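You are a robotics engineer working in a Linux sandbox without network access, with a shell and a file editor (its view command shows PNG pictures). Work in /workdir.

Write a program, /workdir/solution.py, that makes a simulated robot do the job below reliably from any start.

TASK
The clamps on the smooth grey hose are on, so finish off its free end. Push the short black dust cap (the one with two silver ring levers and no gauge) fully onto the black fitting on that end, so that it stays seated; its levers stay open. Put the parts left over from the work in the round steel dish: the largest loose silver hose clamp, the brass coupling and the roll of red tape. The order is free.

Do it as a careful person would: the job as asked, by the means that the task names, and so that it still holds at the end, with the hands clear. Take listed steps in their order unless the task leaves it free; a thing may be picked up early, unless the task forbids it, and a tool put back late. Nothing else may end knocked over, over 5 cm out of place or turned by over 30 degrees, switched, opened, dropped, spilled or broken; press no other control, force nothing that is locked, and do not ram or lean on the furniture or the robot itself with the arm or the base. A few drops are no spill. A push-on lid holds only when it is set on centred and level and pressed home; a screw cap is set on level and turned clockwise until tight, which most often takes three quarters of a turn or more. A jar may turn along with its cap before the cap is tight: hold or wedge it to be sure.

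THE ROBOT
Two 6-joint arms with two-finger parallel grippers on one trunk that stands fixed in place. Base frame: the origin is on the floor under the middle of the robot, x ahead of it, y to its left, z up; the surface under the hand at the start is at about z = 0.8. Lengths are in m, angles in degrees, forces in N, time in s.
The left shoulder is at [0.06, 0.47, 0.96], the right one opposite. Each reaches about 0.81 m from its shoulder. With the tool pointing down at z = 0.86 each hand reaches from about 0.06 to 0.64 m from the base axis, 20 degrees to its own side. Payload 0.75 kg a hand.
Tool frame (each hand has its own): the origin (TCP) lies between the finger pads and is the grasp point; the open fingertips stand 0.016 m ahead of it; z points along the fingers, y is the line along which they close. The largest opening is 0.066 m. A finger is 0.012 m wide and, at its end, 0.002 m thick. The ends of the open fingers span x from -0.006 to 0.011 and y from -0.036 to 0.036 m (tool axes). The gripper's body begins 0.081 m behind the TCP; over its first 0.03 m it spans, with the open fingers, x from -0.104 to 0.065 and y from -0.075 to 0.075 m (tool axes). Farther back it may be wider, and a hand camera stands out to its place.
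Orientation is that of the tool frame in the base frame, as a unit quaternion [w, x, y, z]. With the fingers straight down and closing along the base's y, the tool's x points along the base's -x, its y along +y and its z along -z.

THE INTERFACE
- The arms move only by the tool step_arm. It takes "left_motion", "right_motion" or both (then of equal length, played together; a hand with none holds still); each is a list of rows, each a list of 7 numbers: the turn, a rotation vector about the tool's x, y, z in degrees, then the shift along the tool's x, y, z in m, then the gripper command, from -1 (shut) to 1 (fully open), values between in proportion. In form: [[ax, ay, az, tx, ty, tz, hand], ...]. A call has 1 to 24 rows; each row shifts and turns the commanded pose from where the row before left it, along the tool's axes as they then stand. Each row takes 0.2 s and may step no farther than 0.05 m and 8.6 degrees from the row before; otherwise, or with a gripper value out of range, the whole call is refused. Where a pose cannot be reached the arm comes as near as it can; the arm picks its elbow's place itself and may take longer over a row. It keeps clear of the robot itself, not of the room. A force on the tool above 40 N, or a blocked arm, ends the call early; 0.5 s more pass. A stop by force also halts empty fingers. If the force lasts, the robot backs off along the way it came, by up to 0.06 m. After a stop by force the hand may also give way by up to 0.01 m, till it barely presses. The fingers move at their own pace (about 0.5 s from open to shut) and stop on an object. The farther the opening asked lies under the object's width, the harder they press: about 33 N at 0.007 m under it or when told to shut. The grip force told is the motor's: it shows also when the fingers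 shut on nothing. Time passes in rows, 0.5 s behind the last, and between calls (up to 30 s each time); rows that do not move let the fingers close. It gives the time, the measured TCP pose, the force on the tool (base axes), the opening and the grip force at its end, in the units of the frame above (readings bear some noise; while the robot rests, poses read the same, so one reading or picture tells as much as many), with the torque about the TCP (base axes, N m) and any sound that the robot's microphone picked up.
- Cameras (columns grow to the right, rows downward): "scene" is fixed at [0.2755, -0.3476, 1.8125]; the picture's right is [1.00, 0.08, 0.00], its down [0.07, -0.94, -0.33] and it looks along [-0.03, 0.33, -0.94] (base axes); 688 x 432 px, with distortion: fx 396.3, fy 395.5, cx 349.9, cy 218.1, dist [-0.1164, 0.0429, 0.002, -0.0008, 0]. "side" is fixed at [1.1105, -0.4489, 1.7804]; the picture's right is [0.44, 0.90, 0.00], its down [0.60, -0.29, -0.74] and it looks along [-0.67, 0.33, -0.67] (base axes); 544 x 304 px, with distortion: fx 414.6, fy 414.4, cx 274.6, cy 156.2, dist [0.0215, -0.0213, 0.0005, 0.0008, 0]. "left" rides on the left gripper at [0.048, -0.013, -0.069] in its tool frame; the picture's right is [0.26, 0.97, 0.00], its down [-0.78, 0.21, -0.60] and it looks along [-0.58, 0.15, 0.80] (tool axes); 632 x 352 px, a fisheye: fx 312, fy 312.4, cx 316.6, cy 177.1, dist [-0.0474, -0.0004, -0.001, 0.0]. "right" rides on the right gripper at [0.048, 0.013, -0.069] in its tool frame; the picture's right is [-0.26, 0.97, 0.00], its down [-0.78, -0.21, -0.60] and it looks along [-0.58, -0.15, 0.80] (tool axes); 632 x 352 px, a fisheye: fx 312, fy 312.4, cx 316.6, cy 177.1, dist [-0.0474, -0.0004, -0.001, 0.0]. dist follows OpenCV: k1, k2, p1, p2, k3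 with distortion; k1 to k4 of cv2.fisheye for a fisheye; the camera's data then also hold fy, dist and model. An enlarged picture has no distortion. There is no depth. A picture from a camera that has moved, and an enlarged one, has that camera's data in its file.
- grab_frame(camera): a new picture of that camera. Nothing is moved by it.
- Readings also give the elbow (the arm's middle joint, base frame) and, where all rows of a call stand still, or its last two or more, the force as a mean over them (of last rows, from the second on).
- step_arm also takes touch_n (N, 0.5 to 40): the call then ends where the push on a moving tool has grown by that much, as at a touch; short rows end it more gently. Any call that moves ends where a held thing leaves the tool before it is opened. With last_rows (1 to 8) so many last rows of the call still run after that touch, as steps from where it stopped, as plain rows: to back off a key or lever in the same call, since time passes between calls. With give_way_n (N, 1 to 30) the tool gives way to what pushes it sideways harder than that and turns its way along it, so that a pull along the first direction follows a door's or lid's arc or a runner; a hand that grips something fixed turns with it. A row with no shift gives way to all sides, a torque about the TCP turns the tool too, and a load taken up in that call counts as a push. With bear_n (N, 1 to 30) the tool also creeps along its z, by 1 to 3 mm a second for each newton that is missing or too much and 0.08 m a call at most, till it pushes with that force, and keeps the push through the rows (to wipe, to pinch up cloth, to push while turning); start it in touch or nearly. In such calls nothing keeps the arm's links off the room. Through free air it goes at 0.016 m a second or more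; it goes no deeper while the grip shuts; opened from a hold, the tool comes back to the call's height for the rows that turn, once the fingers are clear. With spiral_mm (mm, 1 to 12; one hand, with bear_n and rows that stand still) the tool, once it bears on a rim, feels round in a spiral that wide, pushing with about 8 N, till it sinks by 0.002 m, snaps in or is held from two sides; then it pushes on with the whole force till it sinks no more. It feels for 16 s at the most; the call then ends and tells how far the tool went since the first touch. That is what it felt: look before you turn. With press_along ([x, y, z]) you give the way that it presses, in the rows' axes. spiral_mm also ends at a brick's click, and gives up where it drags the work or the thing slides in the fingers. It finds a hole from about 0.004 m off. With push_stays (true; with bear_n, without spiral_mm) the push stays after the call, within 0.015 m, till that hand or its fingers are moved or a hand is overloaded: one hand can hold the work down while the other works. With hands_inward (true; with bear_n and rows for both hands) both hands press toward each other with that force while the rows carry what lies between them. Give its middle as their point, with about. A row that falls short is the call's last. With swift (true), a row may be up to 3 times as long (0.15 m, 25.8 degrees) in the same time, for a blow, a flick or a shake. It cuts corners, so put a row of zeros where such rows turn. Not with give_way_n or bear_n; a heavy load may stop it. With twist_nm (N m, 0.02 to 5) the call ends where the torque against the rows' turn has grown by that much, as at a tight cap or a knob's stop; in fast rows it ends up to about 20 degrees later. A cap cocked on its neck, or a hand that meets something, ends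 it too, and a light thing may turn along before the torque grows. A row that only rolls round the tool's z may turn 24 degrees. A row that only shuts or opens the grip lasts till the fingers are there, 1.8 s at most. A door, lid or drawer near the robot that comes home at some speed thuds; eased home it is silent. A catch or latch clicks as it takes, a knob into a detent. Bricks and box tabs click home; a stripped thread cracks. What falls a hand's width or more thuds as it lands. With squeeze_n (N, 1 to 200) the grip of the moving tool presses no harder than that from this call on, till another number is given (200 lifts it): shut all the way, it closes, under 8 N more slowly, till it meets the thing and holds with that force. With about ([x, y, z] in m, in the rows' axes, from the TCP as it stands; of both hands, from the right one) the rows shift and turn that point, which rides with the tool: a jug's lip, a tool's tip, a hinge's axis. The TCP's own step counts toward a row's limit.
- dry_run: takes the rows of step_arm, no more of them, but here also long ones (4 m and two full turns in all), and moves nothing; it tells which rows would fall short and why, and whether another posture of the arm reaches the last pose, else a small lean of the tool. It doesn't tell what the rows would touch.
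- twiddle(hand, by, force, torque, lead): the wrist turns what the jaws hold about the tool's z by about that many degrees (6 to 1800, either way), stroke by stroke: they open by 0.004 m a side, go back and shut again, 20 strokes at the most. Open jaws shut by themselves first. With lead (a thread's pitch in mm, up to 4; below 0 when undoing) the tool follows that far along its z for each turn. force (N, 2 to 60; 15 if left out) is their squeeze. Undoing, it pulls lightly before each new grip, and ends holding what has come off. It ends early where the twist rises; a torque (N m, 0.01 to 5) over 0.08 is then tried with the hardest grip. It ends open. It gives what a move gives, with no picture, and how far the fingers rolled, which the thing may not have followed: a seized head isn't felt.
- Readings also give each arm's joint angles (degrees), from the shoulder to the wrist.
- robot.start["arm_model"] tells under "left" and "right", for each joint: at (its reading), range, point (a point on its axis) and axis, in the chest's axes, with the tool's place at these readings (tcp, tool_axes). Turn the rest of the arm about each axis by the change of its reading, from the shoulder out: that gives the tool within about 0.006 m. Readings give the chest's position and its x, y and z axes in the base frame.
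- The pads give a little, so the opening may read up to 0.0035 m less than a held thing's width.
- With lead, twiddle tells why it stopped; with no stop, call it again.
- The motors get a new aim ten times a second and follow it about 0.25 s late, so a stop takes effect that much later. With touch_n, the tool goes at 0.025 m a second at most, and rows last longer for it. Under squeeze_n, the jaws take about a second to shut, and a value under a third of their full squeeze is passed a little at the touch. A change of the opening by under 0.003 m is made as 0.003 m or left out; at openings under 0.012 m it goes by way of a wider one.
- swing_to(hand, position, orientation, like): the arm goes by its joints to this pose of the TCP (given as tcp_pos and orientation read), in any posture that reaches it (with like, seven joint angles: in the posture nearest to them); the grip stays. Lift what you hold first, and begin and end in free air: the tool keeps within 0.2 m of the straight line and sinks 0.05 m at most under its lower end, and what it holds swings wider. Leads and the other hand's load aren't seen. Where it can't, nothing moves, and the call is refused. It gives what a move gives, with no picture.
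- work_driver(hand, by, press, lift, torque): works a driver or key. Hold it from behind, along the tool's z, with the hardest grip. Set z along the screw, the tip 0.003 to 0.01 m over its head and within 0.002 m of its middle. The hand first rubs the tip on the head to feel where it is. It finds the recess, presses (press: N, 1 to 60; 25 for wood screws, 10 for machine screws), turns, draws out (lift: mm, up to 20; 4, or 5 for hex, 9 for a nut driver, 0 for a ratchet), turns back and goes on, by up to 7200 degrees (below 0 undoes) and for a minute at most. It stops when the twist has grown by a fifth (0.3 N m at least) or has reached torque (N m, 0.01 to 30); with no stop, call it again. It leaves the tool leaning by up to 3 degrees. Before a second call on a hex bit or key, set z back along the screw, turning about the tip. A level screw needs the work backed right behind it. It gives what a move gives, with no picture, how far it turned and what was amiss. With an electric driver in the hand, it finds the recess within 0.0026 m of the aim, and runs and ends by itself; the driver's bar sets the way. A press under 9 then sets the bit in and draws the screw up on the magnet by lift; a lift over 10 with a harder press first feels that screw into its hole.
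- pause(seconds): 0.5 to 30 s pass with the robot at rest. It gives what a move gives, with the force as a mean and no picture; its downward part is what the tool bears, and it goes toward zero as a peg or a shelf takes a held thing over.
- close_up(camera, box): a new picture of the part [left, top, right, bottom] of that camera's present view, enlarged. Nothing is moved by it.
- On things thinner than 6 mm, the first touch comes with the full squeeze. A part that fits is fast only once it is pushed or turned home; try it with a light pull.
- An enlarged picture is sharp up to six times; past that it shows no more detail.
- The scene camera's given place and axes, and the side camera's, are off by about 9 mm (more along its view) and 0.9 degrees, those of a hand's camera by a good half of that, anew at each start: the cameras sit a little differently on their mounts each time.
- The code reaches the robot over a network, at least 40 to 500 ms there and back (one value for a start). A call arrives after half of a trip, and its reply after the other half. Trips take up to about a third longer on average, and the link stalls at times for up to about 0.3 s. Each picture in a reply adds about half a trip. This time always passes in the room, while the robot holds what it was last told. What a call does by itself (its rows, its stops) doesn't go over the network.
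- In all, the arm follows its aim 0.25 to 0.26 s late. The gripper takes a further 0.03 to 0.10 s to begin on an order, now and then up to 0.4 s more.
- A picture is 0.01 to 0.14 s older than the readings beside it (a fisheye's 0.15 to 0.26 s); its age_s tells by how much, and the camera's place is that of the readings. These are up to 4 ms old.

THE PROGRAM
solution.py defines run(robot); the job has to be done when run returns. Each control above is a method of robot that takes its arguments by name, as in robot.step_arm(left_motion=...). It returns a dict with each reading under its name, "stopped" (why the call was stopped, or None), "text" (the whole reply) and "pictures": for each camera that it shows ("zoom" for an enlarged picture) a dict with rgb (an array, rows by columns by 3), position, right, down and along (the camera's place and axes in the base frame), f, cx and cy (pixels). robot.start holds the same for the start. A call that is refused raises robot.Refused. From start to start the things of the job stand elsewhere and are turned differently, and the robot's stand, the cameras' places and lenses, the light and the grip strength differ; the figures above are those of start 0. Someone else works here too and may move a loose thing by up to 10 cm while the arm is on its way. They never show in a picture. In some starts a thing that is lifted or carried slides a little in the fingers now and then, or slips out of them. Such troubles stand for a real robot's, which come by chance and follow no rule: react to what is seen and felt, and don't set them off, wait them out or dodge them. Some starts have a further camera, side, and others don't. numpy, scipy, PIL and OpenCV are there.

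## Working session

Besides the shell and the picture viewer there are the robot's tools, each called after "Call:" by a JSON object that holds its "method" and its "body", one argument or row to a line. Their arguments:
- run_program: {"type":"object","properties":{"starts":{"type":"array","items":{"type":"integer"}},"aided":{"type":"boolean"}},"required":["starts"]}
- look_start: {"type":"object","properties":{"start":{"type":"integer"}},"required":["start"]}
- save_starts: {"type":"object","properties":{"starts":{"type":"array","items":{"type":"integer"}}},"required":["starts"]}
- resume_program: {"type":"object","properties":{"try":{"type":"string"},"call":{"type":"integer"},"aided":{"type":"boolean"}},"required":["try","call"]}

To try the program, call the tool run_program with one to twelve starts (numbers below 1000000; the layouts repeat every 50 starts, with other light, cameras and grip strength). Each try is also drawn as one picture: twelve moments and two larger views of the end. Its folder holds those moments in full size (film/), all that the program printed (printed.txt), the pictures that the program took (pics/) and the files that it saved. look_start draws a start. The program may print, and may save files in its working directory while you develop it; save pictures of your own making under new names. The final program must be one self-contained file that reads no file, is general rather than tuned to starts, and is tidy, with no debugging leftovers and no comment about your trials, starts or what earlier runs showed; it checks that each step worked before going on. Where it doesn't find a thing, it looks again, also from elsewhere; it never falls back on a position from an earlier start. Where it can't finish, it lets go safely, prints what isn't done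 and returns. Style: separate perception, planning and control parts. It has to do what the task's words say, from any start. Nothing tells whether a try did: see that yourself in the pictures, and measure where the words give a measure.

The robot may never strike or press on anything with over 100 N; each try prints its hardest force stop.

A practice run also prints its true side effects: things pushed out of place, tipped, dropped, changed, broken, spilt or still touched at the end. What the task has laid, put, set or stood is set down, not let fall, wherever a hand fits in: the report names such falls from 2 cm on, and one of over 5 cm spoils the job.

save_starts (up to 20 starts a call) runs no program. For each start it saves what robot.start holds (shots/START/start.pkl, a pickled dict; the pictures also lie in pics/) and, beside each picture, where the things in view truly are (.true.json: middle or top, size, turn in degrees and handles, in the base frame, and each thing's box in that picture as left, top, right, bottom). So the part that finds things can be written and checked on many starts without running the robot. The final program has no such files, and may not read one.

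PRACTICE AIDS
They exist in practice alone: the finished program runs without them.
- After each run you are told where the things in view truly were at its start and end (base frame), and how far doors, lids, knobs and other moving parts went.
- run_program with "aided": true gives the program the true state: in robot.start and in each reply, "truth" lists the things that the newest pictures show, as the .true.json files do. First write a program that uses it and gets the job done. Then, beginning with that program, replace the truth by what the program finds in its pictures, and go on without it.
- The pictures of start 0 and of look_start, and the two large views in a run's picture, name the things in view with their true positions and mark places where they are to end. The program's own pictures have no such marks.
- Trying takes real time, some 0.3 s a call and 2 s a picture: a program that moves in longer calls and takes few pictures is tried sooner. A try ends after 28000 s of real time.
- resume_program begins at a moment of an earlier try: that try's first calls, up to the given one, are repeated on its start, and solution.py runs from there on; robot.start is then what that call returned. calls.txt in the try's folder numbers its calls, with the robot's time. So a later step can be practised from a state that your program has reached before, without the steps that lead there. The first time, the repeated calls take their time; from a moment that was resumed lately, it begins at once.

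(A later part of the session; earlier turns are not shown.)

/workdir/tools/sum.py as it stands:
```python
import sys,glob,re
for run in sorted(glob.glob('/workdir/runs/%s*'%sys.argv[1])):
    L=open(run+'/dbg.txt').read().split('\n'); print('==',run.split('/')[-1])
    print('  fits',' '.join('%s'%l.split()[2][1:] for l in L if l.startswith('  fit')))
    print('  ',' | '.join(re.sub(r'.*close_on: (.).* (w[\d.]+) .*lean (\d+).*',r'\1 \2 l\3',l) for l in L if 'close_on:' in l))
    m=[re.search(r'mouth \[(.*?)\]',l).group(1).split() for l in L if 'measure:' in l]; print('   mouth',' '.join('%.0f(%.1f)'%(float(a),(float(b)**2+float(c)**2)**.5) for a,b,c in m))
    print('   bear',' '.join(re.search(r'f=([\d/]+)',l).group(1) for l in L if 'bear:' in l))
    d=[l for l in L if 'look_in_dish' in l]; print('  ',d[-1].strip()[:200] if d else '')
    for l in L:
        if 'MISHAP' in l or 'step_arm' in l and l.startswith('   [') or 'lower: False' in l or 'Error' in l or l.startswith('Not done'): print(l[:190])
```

Call:
{"method": "run_program", "body": {
  "starts": [233,308,310,313,318,325,337,339]
}}

```text
start 233: the program ran to its end; ended at 464 s after 250 calls; force stops 0; side effects: none; picture: runs/040_start233/film.png
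truly, at the start (base frame, m): wide hose clamp middle [0.483, 0.034, 0.805], turned 97.0 degrees; steel parts dish middle [0.431, 0.185, 0.821], turned -155.0 degrees; cam adapter middle [0.528, -0.331, 0.817], turned -132.0 degrees; brass coupling middle [0.331, -0.037, 0.814], turned -5.0 degrees; insulating tape middle [0.319, -0.163, 0.809], turned 47.0 degrees; dust cap second cam lever middle [0.391, -0.104, 0.818], turned to 125.0 degrees (shut 0.0, open 125.0); dust cap middle [0.419, -0.07, 0.818], turned 90.0 degrees; dust cap first cam lever middle [0.391, -0.036, 0.818], turned to 125.0 degrees (shut 0.0, open 125.0); wide clamp screw middle [0.469, 0.053, 0.805], turned to -0.0 degrees (shut 0.0, open 720.0); nut driver middle [0.578, -0.028, 0.816], turned 94.0 degrees; gauge coupler first cam lever middle [0.559, 0.191, 0.818], turned to 0.0 degrees (shut 0.0, open 125.0); test valve lever middle [0.566, 0.265, 0.845], turned to 0.0 degrees (shut 0.0, open 90.0); gauge coupler middle [0.582, 0.24, 0.827], turned -177.0 degrees; gauge coupler second cam lever middle [0.61, 0.193, 0.818], turned to 0.0 degrees (shut 0.0, open 125.0); outlet hose middle [0.658, -0.318, 0.847]
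truly, at the end (base frame, m): wide hose clamp middle [0.418, 0.152, 0.819], turned 23.0 degrees; steel parts dish middle [0.431, 0.185, 0.821], turned -155.0 degrees; cam adapter middle [0.528, -0.337, 0.817], turned -130.0 degrees; brass coupling middle [0.464, 0.183, 0.828], turned 60.0 degrees; insulating tape middle [0.417, 0.211, 0.823], turned 80.0 degrees; dust cap first cam lever middle [0.506, -0.357, 0.827], turned to 125.0 degrees (shut 0.0, open 125.0); dust cap middle [0.506, -0.312, 0.821], turned -130.0 degrees; battery plug middle [0.635, 0.537, 0.893], turned 90.0 degrees; pump rocker switch middle [0.631, 0.594, 0.869], turned to -12.0 degrees (shut -12.0, open 12.0); dust cap second cam lever middle [0.549, -0.305, 0.814], turned to 125.0 degrees (shut 0.0, open 125.0); battery isolator knob middle [0.629, 0.661, 0.877], turned to 0.0 degrees (shut 0.0, open 90.0); test valve lever middle [0.566, 0.265, 0.845], turned to 0.0 degrees (shut 0.0, open 90.0); wide clamp screw middle [0.432, 0.172, 0.819], turned to 0.0 degrees (shut 0.0, open 720.0); battery lead middle [0.694, 0.643, 0.987]; worn rubber gasket middle [0.655, 0.45, 0.802], turned 90.0 degrees; gauge coupler middle [0.582, 0.24, 0.827], turned -177.0 degrees
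truly, parts that move: dust cap second cam lever turns from 0 (shut) to 125 (open) degrees: 125 at the start, 125 to 125 on the way, 125 at the end; dust cap first cam lever turns from 0 (shut) to 125 (open) degrees: 125 at the start, 125 to 125 on the way, 125 at the end; wide clamp screw turns from 0 (shut) to 720 (open) degrees: -0 at the start, -0 to -0 on the way, 0 at the end; gauge coupler first cam lever turns from 0 (shut) to 125 (open) degrees: 0 at the start, 0 to 0 on the way, 0 at the end; test valve lever turns from 0 (shut) to 90 (open) degrees: 0 at the start, 0 to 0 on the way, 0 at the end; gauge coupler second cam lever turns from 0 (shut) to 125 (open) degrees: 0 at the start, 0 to 0 on the way, 0 at the end; pump rocker switch turns from -12 (shut) to 12 (open) degrees: -12 at the start, -12 to -12 on the way, -12 at the end; battery isolator knob turns from 0 (shut) to 90 (open) degrees: 0 at the start, 0 to 0 on the way, 0 at the end

start 308: the program ran to its end; ended at 447 s after 261 calls; force stops 0; side effects: none; picture: runs/040_start308/film.png
truly, at the start (base frame, m): wide hose clamp middle [0.494, 0.014, 0.805], turned -133.0 degrees; steel parts dish middle [0.4, 0.23, 0.821], turned 90.0 degrees; cam adapter middle [0.528, -0.281, 0.817], turned -132.0 degrees; brass coupling middle [0.301, 0.096, 0.814], turned -51.0 degrees; insulating tape middle [0.344, -0.214, 0.809], turned 38.0 degrees; dust cap second cam lever middle [0.391, -0.054, 0.818], turned to 125.0 degrees (shut 0.0, open 125.0); dust cap middle [0.419, -0.02, 0.818], turned 90.0 degrees; dust cap first cam lever middle [0.391, 0.014, 0.818], turned to 125.0 degrees (shut 0.0, open 125.0); rear clamp screw middle [0.534, -0.309, 0.827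], turned to 0.0 degrees (shut 0.0, open 1980.0); nut driver middle [0.578, 0.022, 0.816], turned 94.0 degrees; outlet hose middle [0.658, -0.268, 0.847]; gauge coupler first cam lever middle [0.559, 0.241, 0.818], turned to 0.0 degrees (shut 0.0, open 125.0); timber offcut middle [0.69, -0.264, 0.818], turned 90.0 degrees; test valve lever middle [0.566, 0.315, 0.845], turned to 0.0 degrees (shut 0.0, open 90.0); gauge coupler middle [0.582, 0.29, 0.827], turned -177.0 degrees
truly, at the end (base frame, m): wide hose clamp middle [0.382, 0.204, 0.819], turned 25.0 degrees; steel parts dish middle [0.4, 0.23, 0.821], turned 90.0 degrees; cam adapter middle [0.528, -0.29, 0.817], turned -129.0 degrees; brass coupling middle [0.433, 0.232, 0.828], turned -121.0 degrees; insulating tape middle [0.394, 0.259, 0.823], turned 70.0 degrees; dust cap first cam lever middle [0.507, -0.31, 0.83], turned to 125.0 degrees (shut 0.0, open 125.0); wide clamp screw middle [0.395, 0.224, 0.819], turned to 0.0 degrees (shut 0.0, open 720.0); rear clamp screw middle [0.536, -0.318, 0.829], turned to 0.0 degrees (shut 0.0, open 1980.0); dust cap middle [0.505, -0.267, 0.821], turned -128.0 degrees; battery plug middle [0.635, 0.587, 0.893], turned 90.0 degrees; test valve lever middle [0.566, 0.315, 0.845], turned to 0.0 degrees (shut 0.0, open 90.0); pump rocker switch middle [0.631, 0.644, 0.869], turned to -12.0 degrees (shut -12.0, open 12.0); gauge needle middle [0.583, 0.269, 0.855], turned to 0.0 degrees (shut 0.0, open 270.0); dust cap second cam lever middle [0.548, -0.258, 0.811], turned to 125.0 degrees (shut 0.0, open 125.0); gauge coupler middle [0.582, 0.29, 0.827], turned -177.0 degrees; battery isolator knob middle [0.629, 0.711, 0.877], turned to 0.0 degrees (shut 0.0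, open 90.0)
truly, parts that move: dust cap second cam lever turns from 0 (shut) to 125 (open) degrees: 125 at the start, 125 to 125 on the way, 125 at the end; dust cap first cam lever turns from 0 (shut) to 125 (open) degrees: 125 at the start, 125 to 125 on the way, 125 at the end; rear clamp screw turns from 0 (shut) to 1980 (open) degrees: 0 at the start, 0 to 0 on the way, 0 at the end; gauge coupler first cam lever turns from 0 (shut) to 125 (open) degrees: 0 at the start, 0 to 0 on the way, 0 at the end; test valve lever turns from 0 (shut) to 90 (open) degrees: 0 at the start, 0 to 0 on the way, 0 at the end; pump rocker switch turns from -12 (shut) to 12 (open) degrees: -12 at the start, -12 to -12 on the way, -12 at the end; battery isolator knob turns from 0 (shut) to 90 (open) degrees: 0 at the start, 0 to 0 on the way, 0 at the end; wide clamp screw turns from 0 (shut) to 720 (open) degrees: -0 at the start, -0 to -0 on the way, 0 at the end
While dealing with the brass coupling: the left hand lost sight of the brass coupling.

start 310: the program ran to its end; ended at 474 s after 258 calls; force stops 0; side effects: none; picture: runs/040_start310/film.png
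truly, at the start (base frame, m): wide hose clamp middle [0.501, 0.074, 0.805], turned 95.0 degrees; steel parts dish middle [0.423, 0.289, 0.821], turned 89.0 degrees; cam adapter middle [0.528, -0.281, 0.817], turned -132.0 degrees; brass coupling middle [0.399, 0.072, 0.814], turned 36.0 degrees; insulating tape middle [0.357, -0.131, 0.809], turned 110.0 degrees; dust cap second cam lever middle [0.391, -0.054, 0.818], turned to 125.0 degrees (shut 0.0, open 125.0); dust cap middle [0.419, -0.02, 0.818], turned 90.0 degrees; dust cap first cam lever middle [0.391, 0.014, 0.818], turned to 125.0 degrees (shut 0.0, open 125.0); gauge coupler first cam lever middle [0.559, 0.241, 0.818], turned to 0.0 degrees (shut 0.0, open 125.0); rear clamp screw middle [0.534, -0.309, 0.827], turned to 0.0 degrees (shut 0.0, open 1980.0); nut driver middle [0.578, 0.022, 0.816], turned 94.0 degrees; test valve lever middle [0.566, 0.315, 0.845], turned to 0.0 degrees (shut 0.0, open 90.0); gauge coupler middle [0.582, 0.29, 0.827], turned -177.0 degrees; gauge coupler second cam lever middle [0.61, 0.243, 0.818], turned to 0.0 degrees (shut 0.0, open 125.0)
truly, at the end (base frame, m): wide hose clamp middle [0.411, 0.256, 0.819], turned 43.0 degrees; steel parts dish middle [0.423, 0.289, 0.821], turned 90.0 degrees; cam adapter middle [0.528, -0.288, 0.817], turned -129.0 degrees; brass coupling middle [0.459, 0.289, 0.828], turned -126.0 degrees; insulating tape middle [0.413, 0.316, 0.823], turned 135.0 degrees; wide clamp screw middle [0.418, 0.279, 0.819], turned to 0.0 degrees (shut 0.0, open 720.0); dust cap first cam lever middle [0.506, -0.309, 0.827], turned to 125.0 degrees (shut 0.0, open 125.0); rear clamp screw middle [0.535, -0.316, 0.828], turned to 1.6 degrees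 (shut 0.0, open 1980.0); test valve lever middle [0.566, 0.315, 0.845], turned to 0.0 degrees (shut 0.0, open 90.0); dust cap middle [0.505, -0.264, 0.821], turned -129.0 degrees; dust cap second cam lever middle [0.549, -0.256, 0.814], turned to 125.0 degrees (shut 0.0, open 125.0); gauge coupler middle [0.582, 0.29, 0.827], turned -177.0 degrees; worn rubber gasket middle [0.655, 0.5, 0.802], turned 90.0 degrees; gauge coupler first cam lever middle [0.559, 0.241, 0.818], turned to 0.0 degrees (shut 0.0, open 125.0)
truly, parts that move: dust cap second cam lever turns from 0 (shut) to 125 (open) degrees: 125 at the start, 124.9 to 125 on the way, 125 at the end; dust cap first cam lever turns from 0 (shut) to 125 (open) degrees: 125 at the start, 125 to 125 on the way, 125 at the end; gauge coupler first cam lever turns from 0 (shut) to 125 (open) degrees: 0 at the start, 0 to 0 on the way, 0 at the end; rear clamp screw turns from 0 (shut) to 1980 (open) degrees: 0 at the start, 0 to 1.6 on the way, 1.6 at the end; test valve lever turns from 0 (shut) to 90 (open) degrees: 0 at the start, 0 to 0 on the way, 0 at the end; gauge coupler second cam lever turns from 0 (shut) to 125 (open) degrees: 0 at the start, 0 to 0 on the way, 0 at the end; pump rocker switch turns from -12 (shut) to 12 (open) degrees: -12 at the start, -12 to -12 on the way, -12 at the end; battery isolator knob turns from 0 (shut) to 90 (open) degrees: 0 at the start, 0 to 0 on the way, 0 at the end

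start 313: the program ran to its end; ended at 394 s after 218 calls; force stops 0; side effects: none; picture: runs/040_start313/film.png
truly, at the start (base frame, m): wide hose clamp middle [0.392, 0.05, 0.805], turned 58.0 degrees; steel parts dish middle [0.351, 0.251, 0.821], turned -95.0 degrees; cam adapter middle [0.478, -0.28, 0.817], turned -132.0 degrees; brass coupling middle [0.309, 0.081, 0.814], turned -47.0 degrees; insulating tape middle [0.266, -0.069, 0.809], turned -116.0 degrees; dust cap second cam lever middle [0.341, -0.054, 0.818], turned to 125.0 degrees (shut 0.0, open 125.0); dust cap middle [0.369, -0.02, 0.818], turned 90.0 degrees; dust cap first cam lever middle [0.341, 0.015, 0.818], turned to 125.0 degrees (shut 0.0, open 125.0); wide clamp screw middle [0.393, 0.073, 0.805], turned to -0.0 degrees (shut 0.0, open 720.0); gauge coupler first cam lever middle [0.509, 0.241, 0.818], turned to 0.0 degrees (shut 0.0, open 125.0); nut driver middle [0.528, 0.022, 0.816], turned 94.0 degrees; test valve lever middle [0.516, 0.315, 0.845], turned to 0.0 degrees (shut 0.0, open 90.0); rear clamp screw middle [0.484, -0.309, 0.827], turned to 0.0 degrees (shut 0.0, open 1980.0); gauge coupler middle [0.532, 0.29, 0.827], turned -177.0 degrees; gauge coupler second cam lever middle [0.56, 0.243, 0.818], turned to 0.0 degrees (shut 0.0, open 125.0); pump outlet clamp screw middle [0.634, -0.156, 0.855], turned to 630.0 degrees (shut 0.0, open 720.0)
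truly, at the end (base frame, m): wide hose clamp middle [0.331, 0.223, 0.819], turned 77.0 degrees; steel parts dish middle [0.349, 0.253, 0.821], turned -96.0 degrees; cam adapter middle [0.478, -0.285, 0.817], turned -131.0 degrees; brass coupling middle [0.38, 0.25, 0.828], turned 63.0 degrees; insulating tape middle [0.336, 0.28, 0.823], turned -115.0 degrees; wide clamp screw middle [0.323, 0.245, 0.819], turned to 0.0 degrees (shut 0.0, open 720.0); dust cap first cam lever middle [0.456, -0.304, 0.83], turned to 125.0 degrees (shut 0.0, open 125.0); battery plug middle [0.585, 0.588, 0.893], turned 90.0 degrees; rear clamp screw middle [0.485, -0.313, 0.828], turned to 0.3 degrees (shut 0.0, open 1980.0); test valve lever middle [0.516, 0.315, 0.845], turned to 0.0 degrees (shut 0.0, open 90.0); dust cap middle [0.456, -0.26, 0.821], turned -131.0 degrees; pump rocker switch middle [0.581, 0.645, 0.869], turned to -12.0 degrees (shut -12.0, open 12.0); gauge coupler middle [0.532, 0.29, 0.827], turned -177.0 degrees; worn rubber gasket middle [0.605, 0.5, 0.802], turned 90.0 degrees; battery isolator knob middle [0.579, 0.711, 0.877], turned to 0.0 degrees (shut 0.0, open 90.0); dust cap second cam lever middle [0.499, -0.253, 0.811], turned to 125.0 degrees (shut 0.0, open 125.0)
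truly, parts that move: dust cap second cam lever turns from 0 (shut) to 125 (open) degrees: 125 at the start, 125 to 125 on the way, 125 at the end; dust cap first cam lever turns from 0 (shut) to 125 (open) degrees: 125 at the start, 125 to 125 on the way, 125 at the end; wide clamp screw turns from 0 (shut) to 720 (open) degrees: -0 at the start, -0 to -0 on the way, 0 at the end; gauge coupler first cam lever turns from 0 (shut) to 125 (open) degrees: 0 at the start, 0 to 0 on the way, 0 at the end; test valve lever turns from 0 (shut) to 90 (open) degrees: 0 at the start, 0 to 0 on the way, 0 at the end; rear clamp screw turns from 0 (shut) to 1980 (open) degrees: 0 at the start, 0 to 0.3 on the way, 0.3 at the end; gauge coupler second cam lever turns from 0 (shut) to 125 (open) degrees: 0 at the start, 0 to 0 on the way, 0 at the end; pump outlet clamp screw turns from 0 (shut) to 720 (open) degrees: 630 at the start, 630 to 630 on the way, 630 at the end

start 318: the program ran to its end; ended at 372 s after 213 calls; force stops 0; side effects: none; picture: runs/040_start318/film.png
truly, at the start (base frame, m): wide hose clamp middle [0.451, 0.085, 0.805], turned 65.0 degrees; steel parts dish middle [0.346, 0.281, 0.821], turned -116.0 degrees; cam adapter middle [0.478, -0.28, 0.817], turned -132.0 degrees; brass coupling middle [0.309, 0.071, 0.814], turned 151.0 degrees; insulating tape middle [0.268, -0.059, 0.809], turned -132.0 degrees; dust cap second cam lever middle [0.341, -0.054, 0.818], turned to 125.0 degrees (shut 0.0, open 125.0); dust cap middle [0.369, -0.02, 0.818], turned 90.0 degrees; dust cap first cam lever middle [0.341, 0.015, 0.818], turned to 125.0 degrees (shut 0.0, open 125.0); wide clamp screw middle [0.448, 0.109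, 0.805], turned to -0.0 degrees (shut 0.0, open 720.0); rear clamp screw middle [0.484, -0.309, 0.827], turned to 0.0 degrees (shut 0.0, open 1980.0); gauge coupler first cam lever middle [0.509, 0.241, 0.818], turned to 0.0 degrees (shut 0.0, open 125.0); gauge needle middle [0.533, 0.269, 0.855], turned to 0.0 degrees (shut 0.0, open 270.0); nut driver middle [0.528, 0.022, 0.816], turned 94.0 degrees; test valve lever middle [0.516, 0.315, 0.845], turned to 0.0 degrees (shut 0.0, open 90.0); gauge coupler middle [0.532, 0.29, 0.827], turned -177.0 degrees; gauge coupler second cam lever middle [0.56, 0.243, 0.818], turned to 0.0 degrees (shut 0.0, open 125.0)
truly, at the end (base frame, m): wide hose clamp middle [0.326, 0.254, 0.819], turned 9.0 degrees; steel parts dish middle [0.346, 0.281, 0.821], turned -116.0 degrees; cam adapter middle [0.478, -0.286, 0.817], turned -130.0 degrees; brass coupling middle [0.378, 0.271, 0.828], turned -114.0 degrees; insulating tape middle [0.332, 0.306, 0.823], turned -125.0 degrees; wide clamp screw middle [0.345, 0.269, 0.819], turned to 0.0 degrees (shut 0.0, open 720.0); dust cap first cam lever middle [0.456, -0.307, 0.82], turned to 125.0 degrees (shut 0.0, open 125.0); rear clamp screw middle [0.486, -0.315, 0.828], turned to 0.0 degrees (shut 0.0, open 1980.0); test valve lever middle [0.516, 0.315, 0.845], turned to 0.0 degrees (shut 0.0, open 90.0); dust cap middle [0.457, -0.262, 0.821], turned -130.0 degrees; dust cap second cam lever middle [0.5, -0.254, 0.821], turned to 125.0 degrees (shut 0.0, open 125.0); gauge coupler middle [0.532, 0.29, 0.827], turned -177.0 degrees; gauge coupler first cam lever middle [0.509, 0.241, 0.818], turned to 0.0 degrees (shut 0.0, open 125.0); outlet hose middle [0.609, -0.269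, 0.848]; gauge coupler second cam lever middle [0.56, 0.243, 0.818], turned to 0.0 degrees (shut 0.0, open 125.0); clamp tray middle [0.65, 0.365, 0.815], turned 90.0 degrees
truly, parts that move: dust cap second cam lever turns from 0 (shut) to 125 (open) degrees: 125 at the start, 125 to 125 on the way, 125 at the end; dust cap first cam lever turns from 0 (shut) to 125 (open) degrees: 125 at the start, 125 to 125 on the way, 125 at the end; wide clamp screw turns from 0 (shut) to 720 (open) degrees: -0 at the start, -0 to -0 on the way, 0 at the end; rear clamp screw turns from 0 (shut) to 1980 (open) degrees: 0 at the start, 0 to 0 on the way, 0 at the end; gauge coupler first cam lever turns from 0 (shut) to 125 (open) degrees: 0 at the start, 0 to 0 on the way, 0 at the end; gauge needle turns from 0 (shut) to 270 (open) degrees: 0 at the start, 0 to 0 on the way, 0 at the end; test valve lever turns from 0 (shut) to 90 (open) degrees: 0 at the start, 0 to 0 on the way, 0 at the end; gauge coupler second cam lever turns from 0 (shut) to 125 (open) degrees: 0 at the start, 0 to 0 on the way, 0 at the end
While dealing with the brass coupling: the left hand lost sight of the brass coupling.

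start 325: the program ran to its end; ended at 430 s after 247 calls; force stops 1, the hardest at 40 N; side effects: none; picture: runs/040_start325/film.png
truly, at the start (base frame, m): wide hose clamp middle [0.458, 0.023, 0.805], turned 15.0 degrees; steel parts dish middle [0.367, 0.164, 0.821], turned -164.0 degrees; cam adapter middle [0.528, -0.331, 0.817], turned -132.0 degrees; brass coupling middle [0.333, -0.046, 0.814], turned -173.0 degrees; insulating tape middle [0.324, -0.122, 0.809], turned 98.0 degrees; dust cap second cam lever middle [0.391, -0.104, 0.818], turned to 125.0 degrees (shut 0.0, open 125.0); dust cap middle [0.419, -0.07, 0.818], turned 90.0 degrees; dust cap first cam lever middle [0.391, -0.036, 0.818], turned to 125.0 degrees (shut 0.0, open 125.0); rear clamp screw middle [0.534, -0.359, 0.827], turned to 0.0 degrees (shut 0.0, open 1980.0); wide clamp screw middle [0.475, 0.04, 0.805], turned to -0.0 degrees (shut 0.0, open 720.0); outlet hose middle [0.658, -0.318, 0.847]; nut driver middle [0.578, -0.028, 0.816], turned 94.0 degrees; timber offcut middle [0.69, -0.314, 0.818], turned 90.0 degrees; gauge coupler first cam lever middle [0.559, 0.191, 0.818], turned to 0.0 degrees (shut 0.0, open 125.0); test valve lever middle [0.566, 0.265, 0.845], turned to 0.0 degrees (shut 0.0, open 90.0); gauge coupler middle [0.582, 0.24, 0.827], turned -177.0 degrees
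truly, at the end (base frame, m): wide hose clamp middle [0.362, 0.132, 0.819], turned 105.0 degrees; steel parts dish middle [0.367, 0.164, 0.821], turned -164.0 degrees; cam adapter middle [0.528, -0.338, 0.817], turned -130.0 degrees; brass coupling middle [0.4, 0.166, 0.828], turned -97.0 degrees; insulating tape middle [0.353, 0.192, 0.823], turned 100.0 degrees; dust cap first cam lever middle [0.506, -0.358, 0.826], turned to 125.0 degrees (shut 0.0, open 125.0); rear clamp screw middle [0.536, -0.366, 0.828], turned to 0.4 degrees (shut 0.0, open 1980.0); dust cap middle [0.506, -0.314, 0.821], turned -130.0 degrees; battery plug middle [0.635, 0.537, 0.893], turned 90.0 degrees; dust cap second cam lever middle [0.549, -0.305, 0.816], turned to 125.0 degrees (shut 0.0, open 125.0); pump rocker switch middle [0.631, 0.594, 0.869], turned to -12.0 degrees (shut -12.0, open 12.0); battery isolator knob middle [0.629, 0.661, 0.877], turned to 0.0 degrees (shut 0.0, open 90.0); test valve lever middle [0.566, 0.265, 0.845], turned to 0.0 degrees (shut 0.0, open 90.0); wide clamp screw middle [0.345, 0.148, 0.819], turned to 0.0 degrees (shut 0.0, open 720.0); battery lead middle [0.694, 0.643, 0.987]; worn rubber gasket middle [0.655, 0.45, 0.802], turned 90.0 degrees
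truly, parts that move: dust cap second cam lever turns from 0 (shut) to 125 (open) degrees: 125 at the start, 125 to 125 on the way, 125 at the end; dust cap first cam lever turns from 0 (shut) to 125 (open) degrees: 125 at the start, 125 to 125 on the way, 125 at the end; rear clamp screw turns from 0 (shut) to 1980 (open) degrees: 0 at the start, 0 to 0.4 on the way, 0.4 at the end; wide clamp screw turns from 0 (shut) to 720 (open) degrees: -0 at the start, -0 to -0 on the way, 0 at the end; gauge coupler first cam lever turns from 0 (shut) to 125 (open) degrees: 0 at the start, 0 to 0 on the way, 0 at the end; test valve lever turns from 0 (shut) to 90 (open) degrees: 0 at the start, 0 to 0 on the way, 0 at the end; pump rocker switch turns from -12 (shut) to 12 (open) degrees: -12 at the start, -12 to -12 on the way, -12 at the end; battery isolator knob turns from 0 (shut) to 90 (open) degrees: 0 at the start, 0 to 0 on the way, 0 at the end

start 337: the program ran to its end; ended at 367 s after 230 calls; force stops 0; side effects: none; picture: runs/040_start337/film.png
truly, at the start (base frame, m): wide hose clamp middle [0.5, 0.062, 0.805], turned 61.0 degrees; steel parts dish middle [0.42, 0.3, 0.821], turned 100.0 degrees; cam adapter middle [0.528, -0.28, 0.817], turned -132.0 degrees; brass coupling middle [0.398, 0.163, 0.814], turned 174.0 degrees; insulating tape middle [0.309, -0.013, 0.809], turned -14.0 degrees; dust cap second cam lever middle [0.391, -0.054, 0.818], turned to 125.0 degrees (shut 0.0, open 125.0); dust cap first cam lever middle [0.391, 0.015, 0.818], turned to 125.0 degrees (shut 0.0, open 125.0); dust cap middle [0.419, -0.02, 0.818], turned 90.0 degrees; gauge coupler first cam lever middle [0.559, 0.241, 0.818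], turned to 0.0 degrees (shut 0.0, open 125.0); test valve lever middle [0.566, 0.315, 0.845], turned to 0.0 degrees (shut 0.0, open 90.0); gauge coupler middle [0.582, 0.29, 0.827], turned -177.0 degrees; nut driver middle [0.578, 0.022, 0.816], turned 94.0 degrees; gauge coupler second cam lever middle [0.61, 0.243, 0.818], turned to 0.0 degrees (shut 0.0, open 125.0); rear clamp screw middle [0.534, -0.309, 0.827], turned to 0.0 degrees (shut 0.0, open 1980.0)
truly, at the end (base frame, m): wide hose clamp middle [0.398, 0.275, 0.819], turned 13.0 degrees; steel parts dish middle [0.42, 0.3, 0.821], turned 100.0 degrees; cam adapter middle [0.529, -0.284, 0.817], turned -131.0 degrees; brass coupling middle [0.449, 0.29, 0.828], turned -109.0 degrees; insulating tape middle [0.413, 0.33, 0.823], turned -33.0 degrees; wide clamp screw middle [0.415, 0.291, 0.819], turned to 0.0 degrees (shut 0.0, open 720.0); dust cap first cam lever middle [0.506, -0.304, 0.824], turned to 125.0 degrees (shut 0.0, open 125.0); rear clamp screw middle [0.535, -0.313, 0.828], turned to 0.6 degrees (shut 0.0, open 1980.0); test valve lever middle [0.566, 0.315, 0.845], turned to 0.0 degrees (shut 0.0, open 90.0); dust cap middle [0.507, -0.26, 0.821], turned -131.0 degrees; dust cap second cam lever middle [0.551, -0.252, 0.817], turned to 125.0 degrees (shut 0.0, open 125.0); gauge coupler middle [0.582, 0.29, 0.827], turned -177.0 degrees; gauge coupler first cam lever middle [0.559, 0.241, 0.818], turned to 0.0 degrees (shut 0.0, open 125.0)
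truly, parts that move: dust cap second cam lever turns from 0 (shut) to 125 (open) degrees: 125 at the start, 125 to 125 on the way, 125 at the end; dust cap first cam lever turns from 0 (shut) to 125 (open) degrees: 125 at the start, 125 to 125 on the way, 125 at the end; gauge coupler first cam lever turns from 0 (shut) to 125 (open) degrees: 0 at the start, 0 to 0 on the way, 0 at the end; test valve lever turns from 0 (shut) to 90 (open) degrees: 0 at the start, 0 to 0 on the way, 0 at the end; gauge coupler second cam lever turns from 0 (shut) to 125 (open) degrees: 0 at the start, 0 to 0 on the way, 0 at the end; rear clamp screw turns from 0 (shut) to 1980 (open) degrees: 0 at the start, 0 to 0.6 on the way, 0.6 at the end; pump rocker switch turns from -12 (shut) to 12 (open) degrees: -12 at the start, -12 to -12 on the way, -12 at the end; battery isolator knob turns from 0 (shut) to 90 (open) degrees: 0 at the start, 0 to 0 on the way, 0 at the end
While dealing with the brass coupling: the left hand lost sight of the brass coupling.

start 339: the program ran to its end; ended at 426 s after 272 calls; force stops 0; side effects: none; picture: runs/040_start339/film.png
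truly, at the start (base frame, m): wide hose clamp middle [0.4, 0.061, 0.805], turned 46.0 degrees; steel parts dish middle [0.327, 0.265, 0.821], turned -46.0 degrees; cam adapter middle [0.478, -0.281, 0.817], turned -132.0 degrees; brass coupling middle [0.304, 0.071, 0.814], turned -149.0 degrees; insulating tape middle [0.27, -0.167, 0.809], turned 151.0 degrees; dust cap first cam lever middle [0.341, 0.014, 0.818], turned to 125.0 degrees (shut 0.0, open 125.0); wide clamp screw middle [0.405, 0.084, 0.805], turned to -0.0 degrees (shut 0.0, open 720.0); dust cap middle [0.369, -0.02, 0.818], turned 90.0 degrees; dust cap second cam lever middle [0.341, -0.054, 0.818], turned to 125.0 degrees (shut 0.0, open 125.0); nut driver middle [0.528, 0.022, 0.816], turned 94.0 degrees; gauge coupler first cam lever middle [0.509, 0.241, 0.818], turned to 0.0 degrees (shut 0.0, open 125.0); rear clamp screw middle [0.484, -0.309, 0.827], turned to 0.0 degrees (shut 0.0, open 1980.0); test valve lever middle [0.516, 0.315, 0.845], turned to 0.0 degrees (shut 0.0, open 90.0); gauge coupler second cam lever middle [0.56, 0.243, 0.818], turned to 0.0 degrees (shut 0.0, open 125.0); gauge coupler middle [0.532, 0.29, 0.827], turned -177.0 degrees; outlet hose middle [0.608, -0.268, 0.847]
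truly, at the end (base frame, m): wide hose clamp middle [0.303, 0.24, 0.819], turned 23.0 degrees; steel parts dish middle [0.325, 0.267, 0.821], turned -47.0 degrees; cam adapter middle [0.477, -0.284, 0.817], turned -131.0 degrees; brass coupling middle [0.358, 0.255, 0.828], turned -109.0 degrees; insulating tape middle [0.313, 0.294, 0.823], turned 138.0 degrees; wide clamp screw middle [0.317, 0.26, 0.819], turned to 0.0 degrees (shut 0.0, open 720.0); dust cap first cam lever middle [0.454, -0.304, 0.824], turned to 125.0 degrees (shut 0.0, open 125.0); battery plug middle [0.585, 0.587, 0.893], turned 90.0 degrees; rear clamp screw middle [0.484, -0.313, 0.828], turned to 1.1 degrees (shut 0.0, open 1980.0); test valve lever middle [0.516, 0.315, 0.845], turned to 0.0 degrees (shut 0.0, open 90.0); dust cap middle [0.455, -0.26, 0.821], turned -130.0 degrees; pump rocker switch middle [0.581, 0.644, 0.869], turned to -12.0 degrees (shut -12.0, open 12.0); gauge coupler middle [0.532, 0.29, 0.827], turned -177.0 degrees; worn rubber gasket middle [0.605, 0.5, 0.802], turned 90.0 degrees; battery isolator knob middle [0.58, 0.711, 0.877], turned to 0.0 degrees (shut 0.0, open 90.0); dust cap second cam lever middle [0.499, -0.252, 0.818], turned to 125.0 degrees (shut 0.0, open 125.0)
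truly, parts that move: dust cap first cam lever turns from 0 (shut) to 125 (open) degrees: 125 at the start, 125 to 125 on the way, 125 at the end; wide clamp screw turns from 0 (shut) to 720 (open) degrees: -0 at the start, -0 to -0 on the way, 0 at the end; dust cap second cam lever turns from 0 (shut) to 125 (open) degrees: 125 at the start, 125 to 125 on the way, 125 at the end; gauge coupler first cam lever turns from 0 (shut) to 125 (open) degrees: 0 at the start, 0 to 0 on the way, 0 at the end; rear clamp screw turns from 0 (shut) to 1980 (open) degrees: 0 at the start, 0 to 1.1 on the way, 1.1 at the end; test valve lever turns from 0 (shut) to 90 (open) degrees: 0 at the start, 0 to 0 on the way, 0 at the end; gauge coupler second cam lever turns from 0 (shut) to 125 (open) degrees: 0 at the start, 0 to 0 on the way, 0 at the end; pump rocker switch turns from -12 (shut) to 12 (open) degrees: -12 at the start, -12 to -12 on the way, -12 at the end
```

```bash
cd /workdir && python3 tools/sum.py 040 | grep -v '^  fits' | cut -c1-220; ls runs | tail -30
```

```text
== 040_start233
   L w29.0 l8 | L w43.3 l16 | R w13.0 l3 | L w12.9 l6 | R w36.2 l17 | R w22.3 l11
   mouth 42(4.2) 27(0.7) 22(0.4) 15(0.4) 10(0.0) 6(0.5) 2(0.6) -1(0.4) -6(1.7) -11(1.3) -16(1.5) -21(0.4)
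   bear 8/8 14/14 19/14 0/0
   [249] look_in_dish: coupling(0.034 -0.001 0.809 y-116 p-4) clamp(-0.018 -0.033 0.815 y20 p1) tape(-0.016 0.026 0.813 y37 p2)
   [226] step_arm  ['heard: snap']
== 040_start308
   L w28.3 l1 | L w41.3 l36 | R w13.6 l2 | L w12.9 l4 | R w36.7 l20 | R w22.0 l12
   mouth 40(13.1) 29(2.2) 20(3.4) 15(0.9) 10(0.5) 5(0.5) 2(0.9) -1(1.3) -4(0.4) -12(0.5) -17(0.2) -21(0.8)
   bear 8/8 14/14 19/19 0/0
   [260] look_in_dish: coupling(0.035 0.003 0.812 y58 p-3) clamp(-0.023 -0.025 0.822 y19 p-4) tape(-0.005 0.030 0.813 y22 p-4)
   MISHAP in close_on the left hand lost sight of the brass coupling
   [234] step_arm  ['heard: snap']
== 040_start310
   L w28.6 l3 | L w42.8 l19 | R w13.9 l26 | L w13.7 l3 | R w36.9 l19 | R w22.1 l9
   mouth 43(19.8) 27(5.1) 21(3.4) 14(1.1) 11(0.7) 5(2.3) 4(0.3) 0(0.3) -5(0.1) -12(0.8) -16(0.9) -18(0.9)
   bear 8/8 14/14 0/0
   [257] look_in_dish: coupling(0.034 0.007 0.822 y-111 p2) clamp(-0.013 -0.034 0.822 y44 p-2) tape(-0.013 0.027 0.813 y25 p-1)
   [231] step_arm  ['heard: snap']
== 040_start313
   L w28.1 l0 | L w41.5 l3 | L w13.0 l9 | R w36.0 l17 | R w22.0 l15
   mouth 44(5.2) 29(4.9) 22(1.7) 14(3.3) 10(1.2) 7(0.1) 4(0.4) 2(0.7) -8(1.3) -12(2.0) -16(2.3) -16(2.2)
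   bear 8/8 14/14 19/19 0/0
   [217] look_in_dish: coupling(0.031 -0.006 0.812 y-116 p-5) clamp(-0.025 -0.031 0.816 y15 p3) tape(-0.011 0.028 0.814 y21 p4)
   [194] step_arm  ['heard: snap']
== 040_start318
   L w51.4 l3 | L w43.2 l6 | L w13.4 l6 | R w36.0 l21 | R w22.3 l14
   mouth 43(19.7) 24(21.6) 20(1.6) 18(5.5) 11(1.9) 6(0.5) 2(0.5) -0(0.2) -5(1.1) -11(1.1) -16(0.8) -21(0.6)
   bear 8/8 14/14 19/19 0/0
   [212] look_in_dish: coupling(0.035 -0.009 0.806 y-109 p-2) clamp(-0.022 -0.028 0.815 y7 p-5) tape(-0.014 0.023 0.812 y5 p-4)
   MISHAP in close_on the left hand lost sight of the brass coupling
   [189] step_arm  ['heard: snap']
== 040_start325
   L w29.3 l13 | L w41.3 l24 | R w13.2 l4 | L w13.0 l10 | R w36.0 l19 | R w22.3 l14
   mouth 39(3.4) 27(4.1) 21(0.7) 16(1.8) 10(1.5) 6(0.8) 3(0.8) -2(0.7) -5(0.4) -10(0.3) -17(0.4) -18(0.5)
   bear 8/8 14/14 19/19 23/23 26/23 0/0
   [246] look_in_dish: coupling(0.033 0.000 0.813 y80 p-1) clamp(-0.007 -0.033 0.822 y97 p-3) tape(-0.012 0.029 0.815 y-5 p-0)
   [215] step_arm stopped in row 9 (right hand): the force on the tool passed its limit at 40 N (the reading []
   [221] step_arm  ['heard: snap']
== 040_start337
   L w51.2 l2 | L w43.2 l16 | L w12.8 l1 | R w36.0 l19 | R w22.0 l14
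   mouth 45(10.6) 39(2.9) 28(0.7) 21(1.4) 14(1.9) 10(0.4) 6(0.4) 3(0.4) -1(1.2) -6(0.7) -10(0.6) -16(0.5) -22(0.5)
   bear 8/8 14/10 19/15 0/0
   [229] look_in_dish: coupling(0.029 -0.012 0.810 y-109 p-1) clamp(-0.029 -0.026 0.819 y6 p-1) tape(-0.007 0.028 0.814 y-14 p-1)
   MISHAP in close_on the left hand lost sight of the brass coupling
   [204] step_arm  ['heard: snap']
== 040_start339
   L w51.2 l1 | L w43.2 l2 | R w13.8 l3 | L w13.5 l2 | R w36.1 l15 | R w25.2 l12
   mouth 42(5.8) 26(4.3) 19(0.9) 15(1.8) 8(2.8) 8(0.8) 3(1.1) 0(2.9) -0(3.1) -1(2.8) 43(10.6) 27(17.0) 19(3.4) 16(3.3) 10(3.0) 6(2.0) 3(1.1) -2(0.2) -5(0.8) -11(1.6) -16(1.9) -18(1.7)
   bear 8/8 14/14 19/19 0/0
   [271] look_in_dish: coupling(0.031 -0.015 0.811 y71 p2) clamp(-0.030 -0.025 0.818 y13 p-1) tape(-0.010 0.028 0.814 y-2 p-1)
   [247] step_arm  ['heard: snap']
035_start120
035_start121
035_start132
036_start101
036_start106
036_start107
036_start109
036_start110
036_start118
036_start124
036_start128
036_start136
037_start202
037_start205
037_start208
037_start211
037_start214
037_start217
037_start223
037_start225
037_start231
037_start233
040_start233
040_start308
040_start310
040_start313
040_start318
040_start325
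040_start337
040_start339
```

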